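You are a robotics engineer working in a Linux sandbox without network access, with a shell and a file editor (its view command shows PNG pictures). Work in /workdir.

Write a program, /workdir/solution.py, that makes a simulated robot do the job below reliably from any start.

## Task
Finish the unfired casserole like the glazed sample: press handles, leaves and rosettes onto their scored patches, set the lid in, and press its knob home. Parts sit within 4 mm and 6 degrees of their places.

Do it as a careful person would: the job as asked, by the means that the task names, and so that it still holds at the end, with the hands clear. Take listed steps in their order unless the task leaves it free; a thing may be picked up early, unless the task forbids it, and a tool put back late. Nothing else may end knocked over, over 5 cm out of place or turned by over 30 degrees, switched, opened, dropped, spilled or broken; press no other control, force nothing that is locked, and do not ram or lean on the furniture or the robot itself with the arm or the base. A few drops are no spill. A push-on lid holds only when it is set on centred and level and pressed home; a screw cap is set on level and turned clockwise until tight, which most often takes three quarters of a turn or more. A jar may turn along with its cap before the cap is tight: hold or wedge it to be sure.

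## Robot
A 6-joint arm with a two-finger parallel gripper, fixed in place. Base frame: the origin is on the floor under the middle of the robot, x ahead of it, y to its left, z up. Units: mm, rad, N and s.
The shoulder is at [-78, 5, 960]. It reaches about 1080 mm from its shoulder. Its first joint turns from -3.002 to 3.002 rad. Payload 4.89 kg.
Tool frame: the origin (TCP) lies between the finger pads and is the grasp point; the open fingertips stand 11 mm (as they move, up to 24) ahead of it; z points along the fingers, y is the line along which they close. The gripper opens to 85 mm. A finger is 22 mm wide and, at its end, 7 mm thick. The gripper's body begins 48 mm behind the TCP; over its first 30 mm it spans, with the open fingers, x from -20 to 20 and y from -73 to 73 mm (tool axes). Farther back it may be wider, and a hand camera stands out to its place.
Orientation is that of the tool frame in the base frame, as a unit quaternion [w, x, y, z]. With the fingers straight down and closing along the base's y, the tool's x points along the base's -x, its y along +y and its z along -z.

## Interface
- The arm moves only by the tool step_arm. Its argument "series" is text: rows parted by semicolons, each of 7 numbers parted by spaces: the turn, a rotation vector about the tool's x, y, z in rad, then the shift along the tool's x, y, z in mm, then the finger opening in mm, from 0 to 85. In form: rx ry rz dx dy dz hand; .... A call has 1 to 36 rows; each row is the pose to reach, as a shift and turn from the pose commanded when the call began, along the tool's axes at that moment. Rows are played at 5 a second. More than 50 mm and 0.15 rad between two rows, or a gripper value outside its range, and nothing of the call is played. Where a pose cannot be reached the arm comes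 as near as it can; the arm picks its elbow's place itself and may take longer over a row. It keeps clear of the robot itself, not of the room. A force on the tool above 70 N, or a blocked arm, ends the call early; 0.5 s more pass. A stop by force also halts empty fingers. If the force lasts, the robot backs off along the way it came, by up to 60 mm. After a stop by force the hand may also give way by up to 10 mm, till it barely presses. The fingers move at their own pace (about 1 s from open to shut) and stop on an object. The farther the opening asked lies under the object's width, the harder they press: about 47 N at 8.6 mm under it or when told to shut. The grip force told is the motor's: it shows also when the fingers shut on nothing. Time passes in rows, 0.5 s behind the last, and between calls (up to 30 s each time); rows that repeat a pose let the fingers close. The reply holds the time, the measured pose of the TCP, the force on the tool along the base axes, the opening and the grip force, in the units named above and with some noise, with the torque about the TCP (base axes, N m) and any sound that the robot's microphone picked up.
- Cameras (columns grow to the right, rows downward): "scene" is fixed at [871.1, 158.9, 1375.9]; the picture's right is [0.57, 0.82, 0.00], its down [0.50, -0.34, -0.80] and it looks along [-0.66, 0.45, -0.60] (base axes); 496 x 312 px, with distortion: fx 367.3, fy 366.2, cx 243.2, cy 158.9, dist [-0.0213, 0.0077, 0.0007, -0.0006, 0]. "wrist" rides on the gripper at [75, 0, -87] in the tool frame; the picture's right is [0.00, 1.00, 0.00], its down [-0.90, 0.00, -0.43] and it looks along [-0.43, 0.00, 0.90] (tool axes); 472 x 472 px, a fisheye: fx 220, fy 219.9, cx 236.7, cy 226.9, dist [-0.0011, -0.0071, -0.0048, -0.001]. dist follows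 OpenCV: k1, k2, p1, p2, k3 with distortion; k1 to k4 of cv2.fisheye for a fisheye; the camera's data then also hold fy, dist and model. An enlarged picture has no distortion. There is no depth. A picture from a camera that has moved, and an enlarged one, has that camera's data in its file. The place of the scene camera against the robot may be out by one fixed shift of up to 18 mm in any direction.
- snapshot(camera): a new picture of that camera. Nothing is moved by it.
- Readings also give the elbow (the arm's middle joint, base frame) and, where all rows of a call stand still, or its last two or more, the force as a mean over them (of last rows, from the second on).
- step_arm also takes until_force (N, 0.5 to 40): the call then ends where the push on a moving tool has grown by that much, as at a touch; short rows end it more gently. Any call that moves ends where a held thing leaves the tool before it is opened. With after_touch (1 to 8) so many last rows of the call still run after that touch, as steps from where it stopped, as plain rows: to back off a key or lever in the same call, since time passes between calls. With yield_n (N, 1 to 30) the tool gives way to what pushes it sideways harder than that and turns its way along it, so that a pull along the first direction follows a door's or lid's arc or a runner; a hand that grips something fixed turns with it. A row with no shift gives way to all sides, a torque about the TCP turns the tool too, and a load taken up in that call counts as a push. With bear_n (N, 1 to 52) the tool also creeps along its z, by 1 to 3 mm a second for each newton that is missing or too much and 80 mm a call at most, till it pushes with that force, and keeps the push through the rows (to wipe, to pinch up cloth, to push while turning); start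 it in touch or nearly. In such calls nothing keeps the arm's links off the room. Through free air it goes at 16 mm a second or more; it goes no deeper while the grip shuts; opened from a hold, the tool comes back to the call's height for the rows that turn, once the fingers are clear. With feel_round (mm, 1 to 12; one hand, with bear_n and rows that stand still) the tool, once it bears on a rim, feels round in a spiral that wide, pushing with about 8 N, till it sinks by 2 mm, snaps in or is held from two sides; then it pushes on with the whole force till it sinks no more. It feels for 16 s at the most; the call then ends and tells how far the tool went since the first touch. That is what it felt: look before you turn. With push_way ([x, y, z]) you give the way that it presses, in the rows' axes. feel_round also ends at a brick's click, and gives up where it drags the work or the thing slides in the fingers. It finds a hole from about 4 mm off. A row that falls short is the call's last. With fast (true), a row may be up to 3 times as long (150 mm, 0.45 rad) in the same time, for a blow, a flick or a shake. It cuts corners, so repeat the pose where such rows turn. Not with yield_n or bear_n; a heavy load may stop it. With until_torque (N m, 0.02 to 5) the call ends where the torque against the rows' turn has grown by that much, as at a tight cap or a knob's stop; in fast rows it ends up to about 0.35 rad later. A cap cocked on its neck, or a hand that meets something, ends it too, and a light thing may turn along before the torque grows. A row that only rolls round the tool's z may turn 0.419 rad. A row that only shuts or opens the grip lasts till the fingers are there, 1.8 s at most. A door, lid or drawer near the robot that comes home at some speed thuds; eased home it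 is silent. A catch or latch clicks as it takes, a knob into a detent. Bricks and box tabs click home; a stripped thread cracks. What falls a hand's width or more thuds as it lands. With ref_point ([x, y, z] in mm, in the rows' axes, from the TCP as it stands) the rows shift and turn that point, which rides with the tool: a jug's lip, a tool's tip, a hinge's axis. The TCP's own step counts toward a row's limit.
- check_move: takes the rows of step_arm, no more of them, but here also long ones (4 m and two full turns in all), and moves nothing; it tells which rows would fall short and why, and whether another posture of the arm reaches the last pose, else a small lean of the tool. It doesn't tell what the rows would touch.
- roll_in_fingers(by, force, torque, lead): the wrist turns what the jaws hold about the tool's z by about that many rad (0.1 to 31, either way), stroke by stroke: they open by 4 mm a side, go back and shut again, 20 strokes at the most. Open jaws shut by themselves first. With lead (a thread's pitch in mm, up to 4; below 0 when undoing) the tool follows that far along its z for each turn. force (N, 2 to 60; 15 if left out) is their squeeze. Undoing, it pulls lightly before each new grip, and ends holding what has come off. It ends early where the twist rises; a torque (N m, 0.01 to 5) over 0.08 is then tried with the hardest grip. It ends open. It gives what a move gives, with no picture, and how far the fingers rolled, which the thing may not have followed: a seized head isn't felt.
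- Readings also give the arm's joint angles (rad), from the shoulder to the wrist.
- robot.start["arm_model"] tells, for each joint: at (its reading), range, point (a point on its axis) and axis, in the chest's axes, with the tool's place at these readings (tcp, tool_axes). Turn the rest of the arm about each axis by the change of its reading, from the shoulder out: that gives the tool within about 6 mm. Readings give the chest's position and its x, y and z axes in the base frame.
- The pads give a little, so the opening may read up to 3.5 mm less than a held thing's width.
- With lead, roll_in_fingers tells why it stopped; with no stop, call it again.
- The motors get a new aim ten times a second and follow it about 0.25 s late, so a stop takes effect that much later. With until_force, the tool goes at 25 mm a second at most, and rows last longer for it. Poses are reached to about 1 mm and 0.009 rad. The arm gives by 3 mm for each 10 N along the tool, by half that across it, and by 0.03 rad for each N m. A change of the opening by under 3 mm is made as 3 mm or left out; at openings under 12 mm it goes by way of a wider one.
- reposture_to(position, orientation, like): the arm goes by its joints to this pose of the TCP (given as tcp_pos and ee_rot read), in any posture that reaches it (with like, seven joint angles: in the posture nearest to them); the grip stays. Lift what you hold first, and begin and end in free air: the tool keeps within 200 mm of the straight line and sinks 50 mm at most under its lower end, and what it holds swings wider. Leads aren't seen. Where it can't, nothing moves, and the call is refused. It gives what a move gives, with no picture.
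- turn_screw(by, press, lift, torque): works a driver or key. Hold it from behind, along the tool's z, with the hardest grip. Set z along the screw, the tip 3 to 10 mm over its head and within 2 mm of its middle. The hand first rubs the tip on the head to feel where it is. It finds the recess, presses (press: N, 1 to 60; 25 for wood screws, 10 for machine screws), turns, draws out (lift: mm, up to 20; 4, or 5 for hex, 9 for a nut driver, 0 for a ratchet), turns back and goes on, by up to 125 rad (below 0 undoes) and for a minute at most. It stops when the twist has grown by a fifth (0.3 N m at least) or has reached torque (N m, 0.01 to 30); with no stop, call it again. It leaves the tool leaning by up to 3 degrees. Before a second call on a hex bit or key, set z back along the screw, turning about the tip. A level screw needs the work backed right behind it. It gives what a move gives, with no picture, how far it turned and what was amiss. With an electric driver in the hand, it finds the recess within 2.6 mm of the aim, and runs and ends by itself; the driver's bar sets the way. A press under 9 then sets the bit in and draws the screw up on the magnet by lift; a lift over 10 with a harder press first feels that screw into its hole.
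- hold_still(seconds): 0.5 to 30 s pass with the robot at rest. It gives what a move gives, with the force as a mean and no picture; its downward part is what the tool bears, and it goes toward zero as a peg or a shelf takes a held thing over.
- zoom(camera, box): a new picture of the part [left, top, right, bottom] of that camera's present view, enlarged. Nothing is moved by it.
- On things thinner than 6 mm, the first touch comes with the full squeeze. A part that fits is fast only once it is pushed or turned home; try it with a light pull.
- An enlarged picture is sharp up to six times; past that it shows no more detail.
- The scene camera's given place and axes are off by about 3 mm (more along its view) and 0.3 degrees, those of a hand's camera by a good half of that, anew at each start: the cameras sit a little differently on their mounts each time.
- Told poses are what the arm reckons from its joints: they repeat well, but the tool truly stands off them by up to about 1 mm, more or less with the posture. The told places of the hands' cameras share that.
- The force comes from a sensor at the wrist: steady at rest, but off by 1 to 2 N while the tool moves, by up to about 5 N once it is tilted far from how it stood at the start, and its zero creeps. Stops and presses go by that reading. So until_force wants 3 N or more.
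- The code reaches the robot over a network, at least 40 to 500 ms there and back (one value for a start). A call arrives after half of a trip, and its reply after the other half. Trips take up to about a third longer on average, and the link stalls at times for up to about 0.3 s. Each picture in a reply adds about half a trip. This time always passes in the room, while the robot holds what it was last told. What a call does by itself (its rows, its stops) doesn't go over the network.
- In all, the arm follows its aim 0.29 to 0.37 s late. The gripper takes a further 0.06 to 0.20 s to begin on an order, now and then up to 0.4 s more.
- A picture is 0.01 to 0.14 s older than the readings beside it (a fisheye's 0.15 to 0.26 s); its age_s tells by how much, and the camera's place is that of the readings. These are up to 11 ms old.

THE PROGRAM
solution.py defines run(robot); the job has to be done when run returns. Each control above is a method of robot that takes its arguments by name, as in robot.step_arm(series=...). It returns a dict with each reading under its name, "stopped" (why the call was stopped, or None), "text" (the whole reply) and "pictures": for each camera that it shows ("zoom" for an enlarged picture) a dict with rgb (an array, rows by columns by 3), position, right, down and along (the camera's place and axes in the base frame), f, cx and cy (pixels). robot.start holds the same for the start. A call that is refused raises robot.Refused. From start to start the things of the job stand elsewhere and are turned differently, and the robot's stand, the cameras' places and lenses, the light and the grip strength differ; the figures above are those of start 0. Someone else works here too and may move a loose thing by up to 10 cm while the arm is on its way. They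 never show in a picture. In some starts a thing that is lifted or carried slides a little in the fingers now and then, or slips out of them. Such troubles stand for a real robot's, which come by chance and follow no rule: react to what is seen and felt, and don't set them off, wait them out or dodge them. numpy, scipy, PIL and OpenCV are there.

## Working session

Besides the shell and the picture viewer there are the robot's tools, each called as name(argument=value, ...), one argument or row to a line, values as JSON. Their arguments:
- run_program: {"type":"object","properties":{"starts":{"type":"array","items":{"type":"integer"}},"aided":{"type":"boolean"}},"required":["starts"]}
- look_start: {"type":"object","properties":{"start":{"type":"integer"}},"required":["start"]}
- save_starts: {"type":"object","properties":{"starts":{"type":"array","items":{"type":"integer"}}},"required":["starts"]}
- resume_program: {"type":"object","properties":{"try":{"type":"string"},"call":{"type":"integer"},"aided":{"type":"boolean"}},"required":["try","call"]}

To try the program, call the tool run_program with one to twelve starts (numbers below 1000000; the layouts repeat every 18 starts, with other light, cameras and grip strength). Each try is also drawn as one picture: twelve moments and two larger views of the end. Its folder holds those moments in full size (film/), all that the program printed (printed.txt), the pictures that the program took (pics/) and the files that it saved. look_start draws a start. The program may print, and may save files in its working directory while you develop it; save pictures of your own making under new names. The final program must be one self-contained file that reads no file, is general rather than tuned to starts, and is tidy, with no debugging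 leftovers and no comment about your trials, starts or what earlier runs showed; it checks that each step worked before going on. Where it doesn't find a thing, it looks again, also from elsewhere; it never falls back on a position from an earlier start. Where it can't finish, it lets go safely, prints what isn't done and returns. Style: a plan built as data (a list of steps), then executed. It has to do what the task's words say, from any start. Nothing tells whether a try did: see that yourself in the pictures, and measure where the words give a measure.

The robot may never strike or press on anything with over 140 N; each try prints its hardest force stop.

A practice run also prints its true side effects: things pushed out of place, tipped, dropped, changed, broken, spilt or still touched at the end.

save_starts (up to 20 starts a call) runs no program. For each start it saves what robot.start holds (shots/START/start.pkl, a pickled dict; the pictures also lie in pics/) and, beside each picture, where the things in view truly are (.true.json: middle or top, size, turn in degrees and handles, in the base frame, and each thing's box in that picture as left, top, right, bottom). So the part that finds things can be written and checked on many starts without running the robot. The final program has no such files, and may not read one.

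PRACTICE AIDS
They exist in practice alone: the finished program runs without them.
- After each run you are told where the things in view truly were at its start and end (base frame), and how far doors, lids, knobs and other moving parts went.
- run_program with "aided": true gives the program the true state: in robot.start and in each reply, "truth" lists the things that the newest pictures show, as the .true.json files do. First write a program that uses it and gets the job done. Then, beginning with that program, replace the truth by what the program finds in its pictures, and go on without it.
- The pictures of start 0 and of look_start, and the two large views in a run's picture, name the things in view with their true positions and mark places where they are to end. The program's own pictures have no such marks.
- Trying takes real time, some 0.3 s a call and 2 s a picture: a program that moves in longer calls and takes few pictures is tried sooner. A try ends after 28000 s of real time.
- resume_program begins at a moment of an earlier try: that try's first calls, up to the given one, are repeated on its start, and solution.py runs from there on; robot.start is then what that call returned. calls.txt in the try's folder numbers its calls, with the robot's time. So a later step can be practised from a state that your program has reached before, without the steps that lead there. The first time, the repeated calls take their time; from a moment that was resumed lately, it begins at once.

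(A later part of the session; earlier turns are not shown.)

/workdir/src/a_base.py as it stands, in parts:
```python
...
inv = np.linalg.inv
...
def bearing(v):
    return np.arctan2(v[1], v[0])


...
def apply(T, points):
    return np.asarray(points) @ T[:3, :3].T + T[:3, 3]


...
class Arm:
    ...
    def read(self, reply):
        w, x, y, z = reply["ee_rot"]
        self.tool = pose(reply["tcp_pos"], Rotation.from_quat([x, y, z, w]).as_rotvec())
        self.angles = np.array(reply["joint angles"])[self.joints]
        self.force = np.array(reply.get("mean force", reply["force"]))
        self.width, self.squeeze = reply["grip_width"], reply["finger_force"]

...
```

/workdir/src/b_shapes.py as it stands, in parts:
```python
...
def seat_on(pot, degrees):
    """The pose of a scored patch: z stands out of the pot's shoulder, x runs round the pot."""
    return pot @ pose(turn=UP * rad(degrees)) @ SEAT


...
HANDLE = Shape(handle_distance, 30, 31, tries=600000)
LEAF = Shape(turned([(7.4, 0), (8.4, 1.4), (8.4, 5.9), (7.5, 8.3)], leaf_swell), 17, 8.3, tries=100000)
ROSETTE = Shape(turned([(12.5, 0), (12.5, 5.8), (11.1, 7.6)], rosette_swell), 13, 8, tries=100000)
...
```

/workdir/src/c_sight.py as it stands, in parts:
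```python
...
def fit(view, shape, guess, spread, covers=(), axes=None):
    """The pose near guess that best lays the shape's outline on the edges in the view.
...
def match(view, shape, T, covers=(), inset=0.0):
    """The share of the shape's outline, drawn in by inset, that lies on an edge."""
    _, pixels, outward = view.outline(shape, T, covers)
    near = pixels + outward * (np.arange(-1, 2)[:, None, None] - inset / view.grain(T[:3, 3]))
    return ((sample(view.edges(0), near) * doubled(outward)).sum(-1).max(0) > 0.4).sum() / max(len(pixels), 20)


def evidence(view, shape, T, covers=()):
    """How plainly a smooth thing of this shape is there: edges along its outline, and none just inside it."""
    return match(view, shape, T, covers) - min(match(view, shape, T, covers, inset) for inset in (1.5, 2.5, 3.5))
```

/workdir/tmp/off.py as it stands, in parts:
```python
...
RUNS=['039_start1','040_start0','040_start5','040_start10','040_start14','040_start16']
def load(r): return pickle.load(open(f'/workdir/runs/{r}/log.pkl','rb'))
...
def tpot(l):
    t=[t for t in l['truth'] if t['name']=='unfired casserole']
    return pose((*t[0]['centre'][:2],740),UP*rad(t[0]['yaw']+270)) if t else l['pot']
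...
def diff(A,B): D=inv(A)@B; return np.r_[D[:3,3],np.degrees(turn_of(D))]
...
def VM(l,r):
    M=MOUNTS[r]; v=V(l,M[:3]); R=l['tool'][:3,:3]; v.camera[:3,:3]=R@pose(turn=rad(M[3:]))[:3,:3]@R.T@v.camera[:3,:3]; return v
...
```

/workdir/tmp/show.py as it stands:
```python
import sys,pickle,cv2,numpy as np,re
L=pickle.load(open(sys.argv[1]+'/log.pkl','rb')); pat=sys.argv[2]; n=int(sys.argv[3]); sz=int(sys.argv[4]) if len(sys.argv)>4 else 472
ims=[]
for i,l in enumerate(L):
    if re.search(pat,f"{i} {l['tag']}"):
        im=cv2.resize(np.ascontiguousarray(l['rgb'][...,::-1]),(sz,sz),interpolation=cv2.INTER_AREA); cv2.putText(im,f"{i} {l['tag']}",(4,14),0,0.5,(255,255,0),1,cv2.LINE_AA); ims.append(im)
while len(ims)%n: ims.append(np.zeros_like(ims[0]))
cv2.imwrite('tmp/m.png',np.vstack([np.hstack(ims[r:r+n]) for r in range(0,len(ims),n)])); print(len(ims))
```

View /workdir/start0/pics/000_scene.png

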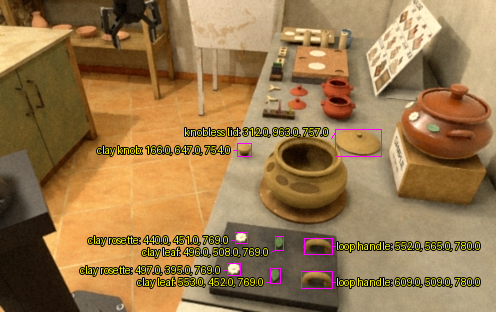

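```bash
cd /workdir && cat solution.py | tail -n +185 | head -120; ls dev runs/044_start0 runs/040_start0 | head -60; cat runs/040_start0/printed.txt | head -40
```

```text
            self.aim = self.tool
            raise Trouble("the arm fell short")
        self.aim = moved(self.aim, miss / 2)
        return False

    def rise(self, z):
        if self.tool[2, 3] < z - 5:
            self.move(at_height(self.aim, z))
import pickle
@dataclass(frozen=True)
class Kind:
    name: str
    width: float
    grip: float
    ease: float
    hold: float
    ahead: float
    height: float
    folds: int
HANDLE=Kind('loop handle',11.2,8.4,17,27,11,33,2); LEAF=Kind('clay leaf',16.8,14,22.3,2.2,24.3,8,2); ROSETTE=Kind('clay rosette',24,21,28.5,2.8,24.2,8,8)
CAM=frame((75,0,-87),(-0.4324,0,0.9017),(0,1,0))
def project(p,X):
    d=np.atleast_2d(X)-p['position']; c=np.stack([d@p['right'],d@p['down'],d@p['along']],-1)
    r=np.hypot(c[:,0],c[:,1])+1e-9; th=np.arctan2(r,c[:,2]); return c[:,:2]*(th/r)[:,None]*p['f']+[p['cx'],p['cy']]
def seat_of(pot,angle): return pot@pose(turn=UP*angle)@frame((87.6,0,93),(1,0,1),(0,1,0))
class Job:
    def __init__(s,robot): s.r=robot; s.a=Arm(robot); s.log=[]; s.known={}; s.truth=robot.start['truth']; s.pot=None
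    def keep(s,o,k,tag):
        s.truth=o['truth']; s.log.append(dict(o['pictures'][k],tag=tag,tool=s.a.tool,w=s.a.width,truth=o['truth'],pot=s.pot)); s.see()
    def see(s):
        for t in s.truth:
            if t['name']=='unfired casserole': s.pot=pose((*t['centre'][:2],740),UP*rad(t['yaw']+270))
    def snap(s,tag): s.keep(s.r.snapshot(camera='wrist'),'wrist',tag)
    def zoom(s,X,r,tag):
        q=dict(s.r.start['pictures']['wrist']); C=s.a.tool@CAM; q.update(position=C[:3,3],right=C[:3,0],down=C[:3,1],along=C[:3,2])
        u=project(q,X)[0]; h=np.clip(np.arctan(r/norm(X-C[:3,3]))*q['f'],39.5,200); u=np.clip(u,h,471.9-h)
        s.keep(s.r.zoom(camera='wrist',box=[int(u[0]-h),int(u[1]-h),int(u[0]+h),int(u[1]+h)]),'zoom',tag)
    def look(s,X,dist,x,d=UP,hand=85,**kw):
        u=s.a.outward(X)
        for lean in (0,.15,.3,.45,.6):
            e=unit(d-u*lean); T=frame(X+e*dist,-e,x)@pose(-CAM[:3,3])
            if s.a.reaches(T): break
        return T
    def find(s,name,near,zmax=800):
        c=[t for t in s.truth if t['name']==name and t['centre'][2]<zmax]
        t=min(c,key=lambda t:norm(t['centre']-near)); return pose((*t['centre'][:2],round(t['foot_top_z'][0]/5)*5),UP*rad(t['yaw']))
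    def survey(s):
        a=s.a; sc=s.r.start['pictures']['scene']; aim=np.array(sc['position'])+np.array(sc['along'])*(780-sc['position'][2])/sc['along'][2]
        u=a.outward(aim); X=aim+40*u; X[2]=740; a.rise(1050); a.move(s.look(X,510,-u)); s.snap('over'); tr=s.truth
        c=s.pot[:3,3]+UP*100; u=a.outward(c); a.move(s.look(c-UP*100,480,-u)); s.snap('over2'); s.all=s.truth+tr+s.r.start['truth']; b=bearing(s.pot[:3,0])
        for da,el,sg in ((50,55,-1),(0,60,0),(-50,55,1)):
            az=b+rad(da); d=level(az)*np.cos(rad(el))+UP*np.sin(rad(el))
            a.move(s.look(c,270,level(az+sg*np.pi/2),d)); s.zoom(c,135,'pot')
    def grip_for(s,kind,part,seat):
        a=s.a; best=None
        for lean in rad([0,10,15,20,25]):
            G=pose((0,0,kind.hold+(11*np.sin(lean) if kind.ahead>20 else 0)),(0,lean,0))@frame((0,0,kind.ahead),-UP,(1,0,0))
            for k in range(kind.folds):
                P=part@pose(turn=UP*2*np.pi*k/kind.folds)
                for flip in (0,1):
                    S=seat@pose(turn=UP*np.pi*flip)
                    if a.reaches(P@G,moved(P@G,UP*100),S@G,S@pose((0,0,45))@G):
                        cost=abs(a.solve(P@G)[5])*.5+abs(a.solve(S@G)[5])+.3*abs(a.solve(P@G)[5]-a.solve(S@G)[5])
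                        if best is None or cost<best[0]: best=cost,P,S,G,flip,lean
            if best: return best[1:]
    def pick(s,kind,angle):
        a=s.a; s.truth=s.all; part=s.find(kind.name,s.pot[:3,3])
        s.all=[t for t in s.all if not(t['name']==kind.name and norm(t['centre'][:2]-part[:2,3])<5)]
        for k in range(4):
            P,S,G,flip,lean=s.grip_for(kind,part,seat_of(s.pot,angle)); X=P[:3,3]
            T=s.look(X,210,P[:3,0]); a.rise(940 if k==0 else 880)
            a.move(*([at_height(T,940)] if k==0 else []),T,hand=kind.width+14); s.zoom(X+UP*8,45,'look '+kind.name)
            new=s.find(kind.name,X)
            if norm(new[:3,3]-X)>5: part=new; print('moved'); continue
            a.move(moved(P@G,UP*(kind.height+6))); s.zoom(X+UP*8,45,'pre '+kind.name)
            new=s.find(kind.name,X)
            if norm(new[:3,3]-X)>5: part=new; print('moved late'); continue
            if a.move(P@G,step=5,touch=5): print('bump'); continue
            a.still(6,kind.grip)
            if a.squeeze>8 and abs(a.width-kind.width)<2.5: return P,G,flip
            print('missed',a.width,a.squeeze); a.still(3,kind.width+14); s.snap('missed'); part=s.find(kind.name,X)
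    def press_on(s,kind,angle):
        a=s.a; P,G,flip=s.pick(kind,angle); c=s.pot[:3,3]; z=777+kind.height
        seat=lambda:seat_of(s.pot,angle)@pose(turn=UP*np.pi*flip)
        b=bearing(s.pot[:3,0]); back=bearing(-a.outward(c)); a0=back+wrap(bearing(P[:3,3]-c)-back); a1=back+wrap(b+angle-back); n=int(abs(a1-a0)/0.45)+1
        up=at_height(P,z); q0=a.solve(up@G); end=frame(c+level(a1)*160+UP*(z-740),UP,seat()[:3,0]); way=[up@G]
        q1=a.solve(end@G); r0=norm((P[:3,3]-c)[:2])
        spin=-(q1[5]-q0[5])+(q1[0]-q0[0]); spin+=wrap(bearing(end[:3,0])-bearing(P[:3,0])-spin)
        for k in range(1,n+1):
            az=a0+(a1-a0)*k/n; r=175 if k<n else 160
            way.append(pose(c+level(az)*r+UP*(z-740),UP*(bearing(P[:3,0])+spin*k/n))@G)
        a.move(way[0])
        a.move(*way[1:],seat()@pose((0,0,45))@G,step=30)
        s.trials(kind,angle,G,seat,N)
    def where(s,kind,S):
        s.truth=s.r.snapshot(camera='wrist')['truth']; s.see()
        c=[t for t in s.truth if t['name']==kind.name and norm(t['centre']-S[:3,3])<45]
        if not c: return None
        t=c[0]; S=s.seat(); d=apply(inv(S),t['centre'])
        return np.r_[d,0,t['tilt']]
    def trials(s,kind,angle,G,seat,n):
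        a=s.a; s.seat=seat; rng=np.random.default_rng(int(abs(s.r.start['tcp_pos'][0])*100)+len(s.res)+SEED); G0=G; grip=kind.grip; ahead=11; roll=0
        for k in range(n):
            T={key:v[rng.integers(len(v))] for key,v in FACT.items()}
            S=seat(); nrm=S[:3,2]; down=unit(nrm-UP*np.sqrt(2)); sg=np.sign(S[:3,1]@down)
            Gk=pose((0,0,27),(-rad(roll)*sg,0,0))@pose((0,0,-27))@G
            Sx=S@pose(turn=(rad(T['rx'])*sg,0,0))
            a.move(Sx@pose((0,0,8 if k==0 else 4))@Gk); o=a.still(3); f0=a.force; t0=np.array(o['wrist_torque'])
            hit=a.move(Sx@pose((0,0,-8))@Gk,step=0.5,touch=2); d0=(inv(S)@a.tool@inv(Gk))[:3,3]
            P=moved(a.aim,unit(-nrm+T['ratio']*down)*T['D'])
            if T['mode']=='quick':
                steps=inv(a.aim)@P; row=lambda h:" ".join(f"{v:.4f}" for v in (*turn_of(steps),*steps[:3,3],h))
                o=s.r.step_arm(series=';'.join([row(a.hand)]*2+[row(T['ease'])]*4)); a.read(o); a.aim=P; a.hand=T['ease']
            else: o=a.play([P]*4); a.still(4,T['ease'])
            F=np.array(o.get('mean force',o['force']))-f0; tq=np.array(o['wrist_torque'])-t0; B=np.array([S[:3,0],down,nrm]); ff=o['finger_force']
            d1=(inv(S)@a.tool@inv(Gk))[:3,3]
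            w=s.where(kind,S)
            if w is None: print('gone'); return
            hand=apply(inv(seat()),apply(a.tool@inv(Gk),(0,0,27))); slid=(w[1]-hand[1])*sg
            s.res.append(dict(T,kind=kind.name,angle=np.degrees(angle),k=k,hit=hit,d0=d0,d1=d1,F=B@F,tq=B@tq,ff=ff,w=w,slid=slid,sg=sg,grip=grip,ahead=ahead,roll=roll,lean=np.degrees(np.arccos(-G[2,2]))))
dev:
common.py
e1.py
e10.py
e11.py
e12.py
e13.py
e14.py
e15.py
e16.py
e17.py
e18.py
e19.py
e2.py
e20.py
e21.py
e22.py
e23.py
e3.py
e4.py
e5.py
e6.py
e7.py
e8.py
e9.py
job1.py
job_x.py
lib0.py
lib1.py
s1.py
trial.py
x1.py
x2.py

runs/040_start0:
calls.txt
film
film.png
log.pkl
pics
printed.txt
solution.py

runs/044_start0:
calls.txt
film
film.png
pics
printed.txt
res.pkl
solution.py
handle 0.0 21.2
   True [ 0.1 -0.1  0.2] F [ 3.7 -0.   6.8] slid 0.0
handle 10.0 23.5
   True [-0.8 -0.2 -0.2] F [ 0.3 -2.   5.9] slid 4.0
   True [-0.3 -0.1 -0.6] F [-0.3 -2.1  4.8] slid 4.0
   True [-0.8 -0.1 -1.2] F [ 1.2 -1.8  5.6] slid 2.0
   True [-0.2  0.6 -1.4] F [-0.8 -0.5  5.3] slid 2.0
   True [-0.5  0.5 -1.8] F [ 0.4 -0.8  5.9] slid 3.0
leaf 0.0 17.2
   True [ 0.1 -0.5 -0.4] F [1.6 0.7 6.3] slid 0.0
leaf 0.0 17.7
   True [-0.2  0.2 -0.1] F [ 1.4 -1.6  6.7] slid 0.0
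rosette 0.0 17.0
   True [-0.2 -0.1  0.7] F [-0.6  0.6  6.2] slid 0.0
rosette 0.0 16.4
   True [-0.2  0.  -0.1] F [ 1.  -0.8  7.2] slid 0.0
lid lean 25.0 15.6 46.5
  lid at [0.8 0.1 0.2]
knob 37.2 46.8
  knob at [0.1 0.5 1.6]
4 5 9 13 17 22 heard: snap   pull [ 0.2  0.2 -3.4]
```

```bash
cd /workdir && python tmp/show.py runs/040_start0 '^([0-9]|1[0-9]|2[0-3]) ' 6 300
```

```text
24
```

View /workdir/tmp/m.png

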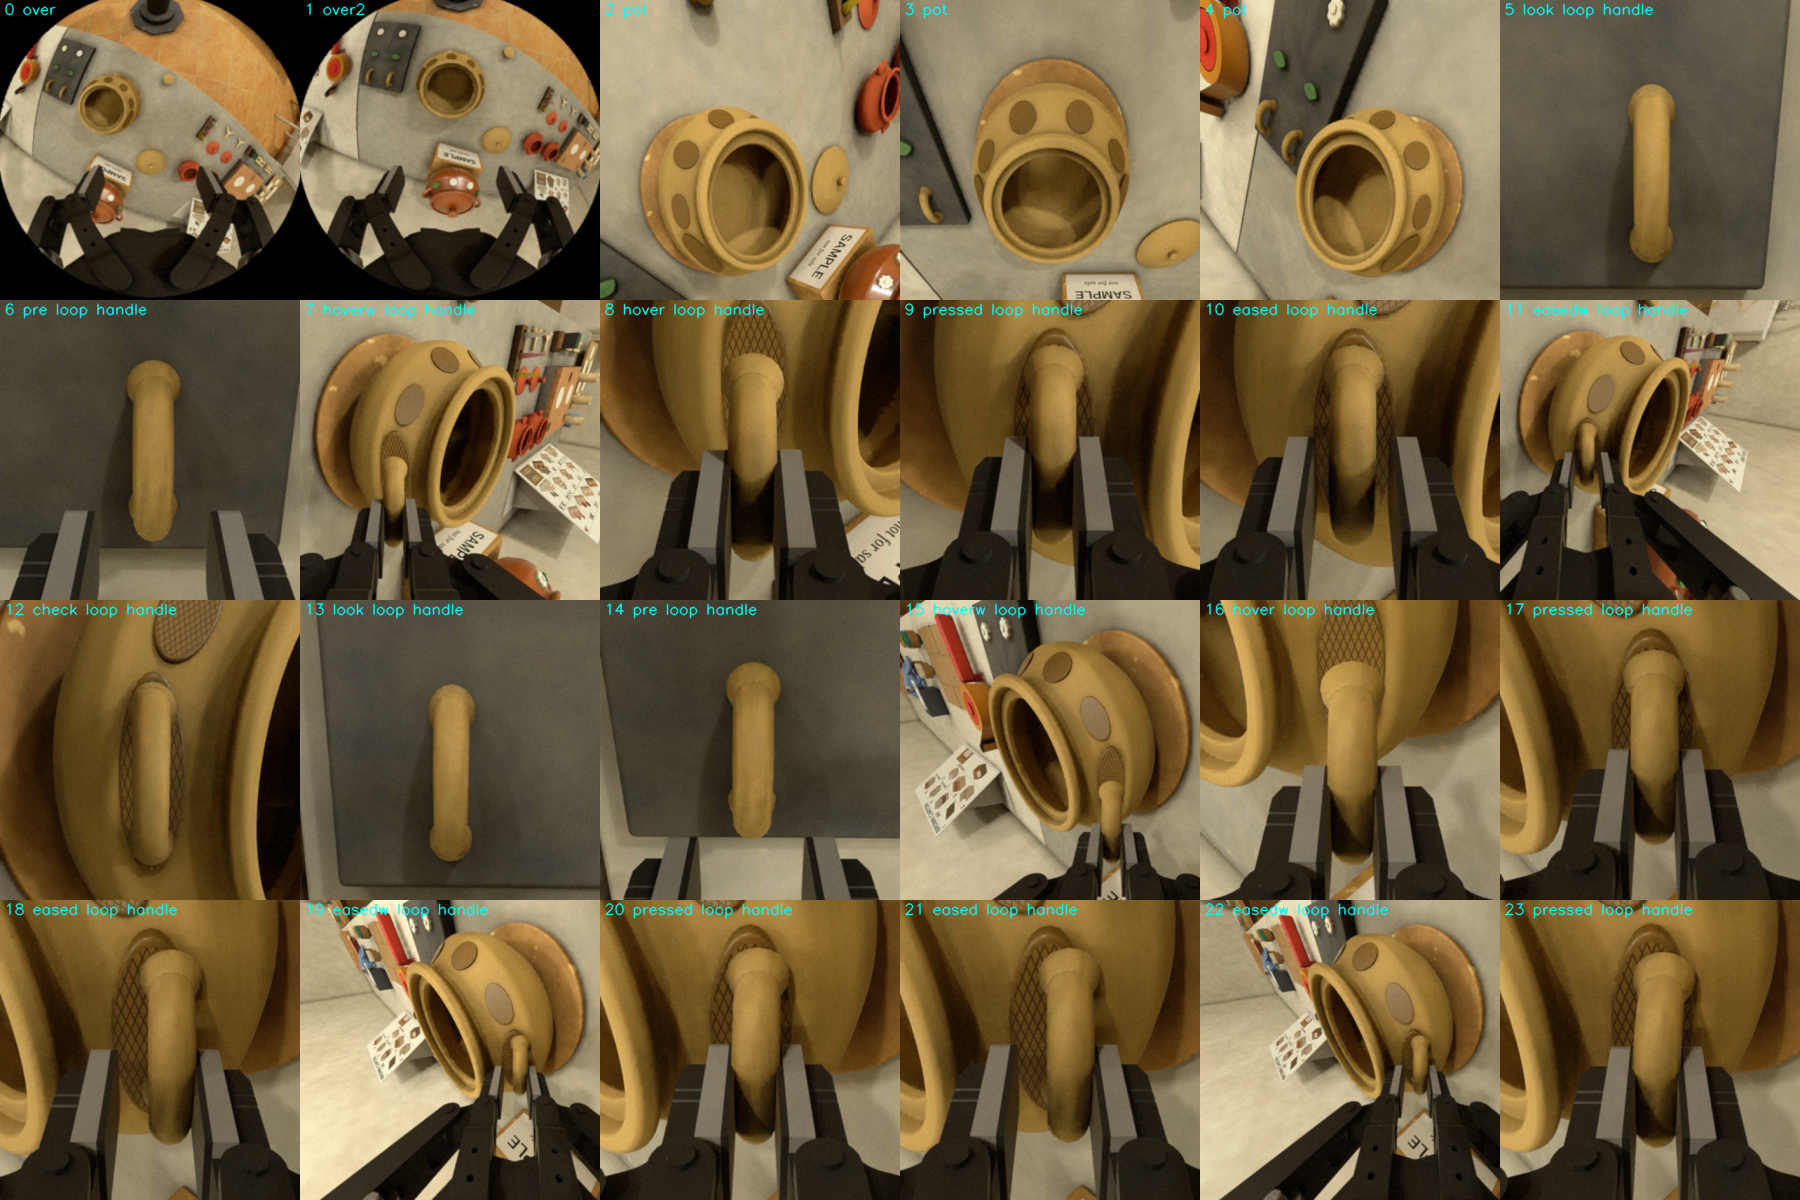

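```bash
cd /workdir && tail -n +304 solution.py | head -50; cat runs/044_start0/printed.txt | head -20
```

```text
            s.res.append(dict(T,kind=kind.name,angle=np.degrees(angle),k=k,hit=hit,d0=d0,d1=d1,F=B@F,tq=B@tq,ff=ff,w=w,slid=slid,sg=sg,grip=grip,ahead=ahead,roll=roll,lean=np.degrees(np.arccos(-G[2,2]))))
            if k==n-1: break
            grip=GR[rng.integers(len(GR))]; ahead=AH[rng.integers(len(AH))]; G=G0@pose((0,0,11-ahead))
            a.play([seat()@pose((w[0]*(abs(w[0])>1),hand[1],0.3))@G]*3); a.still(5,grip)
            if a.width<kind.width-4: print('lost'); return
            a.move(moved(a.tool,nrm*4)); w=s.where(kind,S); roll=45.3-w[4]; roll=roll*(abs(roll)>1)
        a.move(moved(a.tool,nrm*40))
N=28; SEED=3; GR=[8.4,6.8,4.5]; AH=[5,11,18]
FACT=dict(ratio=[.1,.4,.8],D=[2.5,4],mode=['plain','quick'],rx=[-1,0,1,2,3],ease=[16,18])
def run(robot):
    j=Job(robot); j.res=[]; j.see(); j.all=robot.start['truth']; a=j.a
    try:
        X=np.array([300,600,740.]); a.rise(1050); a.move(j.look(X,480,-a.outward(X))); j.snap('o'); j.all=j.truth+j.all
        for kind,ang in ((HANDLE,-90),(HANDLE,90)):
            try: j.press_on(kind,rad(ang))
            except (Trouble,TypeError) as e: print(e); a.move(moved(a.aim,UP*60))
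    finally: pickle.dump(j.res,open('res.pkl','wb'))
a pose is out of reach
lost
```

```bash
cd /workdir && cat > tmp/p8.py <<'EOF'
exec(open('tmp/off.py').read())
KS={90:HANDLE,54:LEAF,18:ROSETTE}
for r in RUNS:
    L=load(r)
    for tag in ('pot','final'):
        out=[]
        for l in L:
            if l['tag']!=tag: continue
            v=VM(l,r); P=tpot(l); az=np.degrees(bearing(apply(inv(P),v.eye)))
            if abs(az)<20: continue
            for d in (90,54,18):
                S=seat_on(P,d*np.sign(az)); sh=KS[d]
                T=fit(v,sh,S,(2,2,0,3 if d==90 else 0,0,3)); e=diff(S,T)
                out.append(f"{d}:{match(v,sh,T):.2f}/{evidence(v,sh,T):.2f}"+(f"({e[0]:.1f},{e[1]:.1f},{e[3]:.0f},{e[5]:.0f})" if tag=='final' else ''))
        print(r[4:],tag,*out)
EOF
python tmp/p8.py
```

```text
start1 pot 90:0.44/0.02 54:0.77/0.77 18:0.74/0.55 90:0.43/0.21 54:0.77/0.77 18:0.66/0.55
start1 final 90:0.87/0.82(-1.2,-2.1,-3,1) 54:0.96/0.56(-0.9,-1.1,-0,1) 18:1.00/0.93(-1.0,-1.1,0,-0) 90:0.91/0.89(0.7,0.1,-0,1) 54:1.00/0.58(0.3,-1.0,-0,-2) 18:0.77/0.61(0.6,-1.9,0,0)
start0 pot 90:0.36/0.09 54:0.82/0.71 18:0.64/0.45 90:0.31/0.03 54:0.79/0.79 18:0.70/0.67
start0 final 90:0.88/0.80(-1.7,-0.0,-1,-0) 54:1.00/0.57(0.2,-0.5,0,-0) 18:1.00/0.88(0.9,-1.0,0,-0) 90:0.45/0.09(4.5,4.7,5,-2) 54:1.00/0.54(0.6,-0.1,0,-0) 18:0.68/0.50(1.1,-0.6,0,-0)
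start5 pot 90:0.44/0.19 54:0.78/0.78 18:0.86/0.72 90:0.37/0.14 54:0.74/0.74 18:0.78/0.74
start5 final 90:0.94/0.87(0.4,0.8,-2,0) 54:0.96/0.56(-0.4,0.1,-0,-0) 18:1.00/0.79(-1.2,-0.7,0,-10) 90:0.88/0.82(0.6,-0.1,-1,-0) 54:0.93/0.54(1.1,-0.1,-0,2) 18:0.72/0.45(1.3,-0.3,0,0)
start10 pot 90:0.46/0.15 54:0.71/0.71 18:0.69/0.66 90:0.38/0.12 54:0.76/0.66 18:0.55/0.34
start10 final 90:0.90/0.79(-1.7,-0.4,-2,0) 54:0.96/0.57(0.0,-0.3,-0,-4) 18:0.96/0.89(-0.9,-1.4,0,1) 90:0.97/0.95(1.8,-1.3,-1,-0) 54:1.00/0.57(0.0,-1.8,-0,-1) 18:0.79/0.67(0.5,-1.0,0,1)
start14 pot 90:0.44/0.16 54:0.81/0.81 18:0.64/0.54 90:0.37/0.16 54:0.73/0.69 18:0.55/0.45
start14 final 90:0.86/0.76(-1.1,-0.3,-0,-0) 54:0.96/0.56(0.0,-1.5,-0,0) 18:1.00/0.96(-0.8,-0.6,0,0) 90:0.80/0.75(0.7,0.8,0,-0) 54:0.96/0.64(0.2,-0.7,-0,1) 18:0.73/0.50(1.2,-0.9,0,1)
start16 pot 90:0.38/-0.05 54:0.81/0.81 18:0.74/0.59 90:0.39/0.10 54:0.73/0.73 18:0.70/0.67
start16 final 90:0.91/0.85(-2.3,-0.1,-0,0) 54:0.93/0.52(0.9,-1.3,-0,0) 18:0.90/0.80(0.3,-1.3,0,-0) 90:0.82/0.80(2.0,-0.5,-2,-1) 54:0.88/0.50(-0.5,-0.7,0,2) 18:0.68/0.48(0.1,-1.3,0,-1)
```

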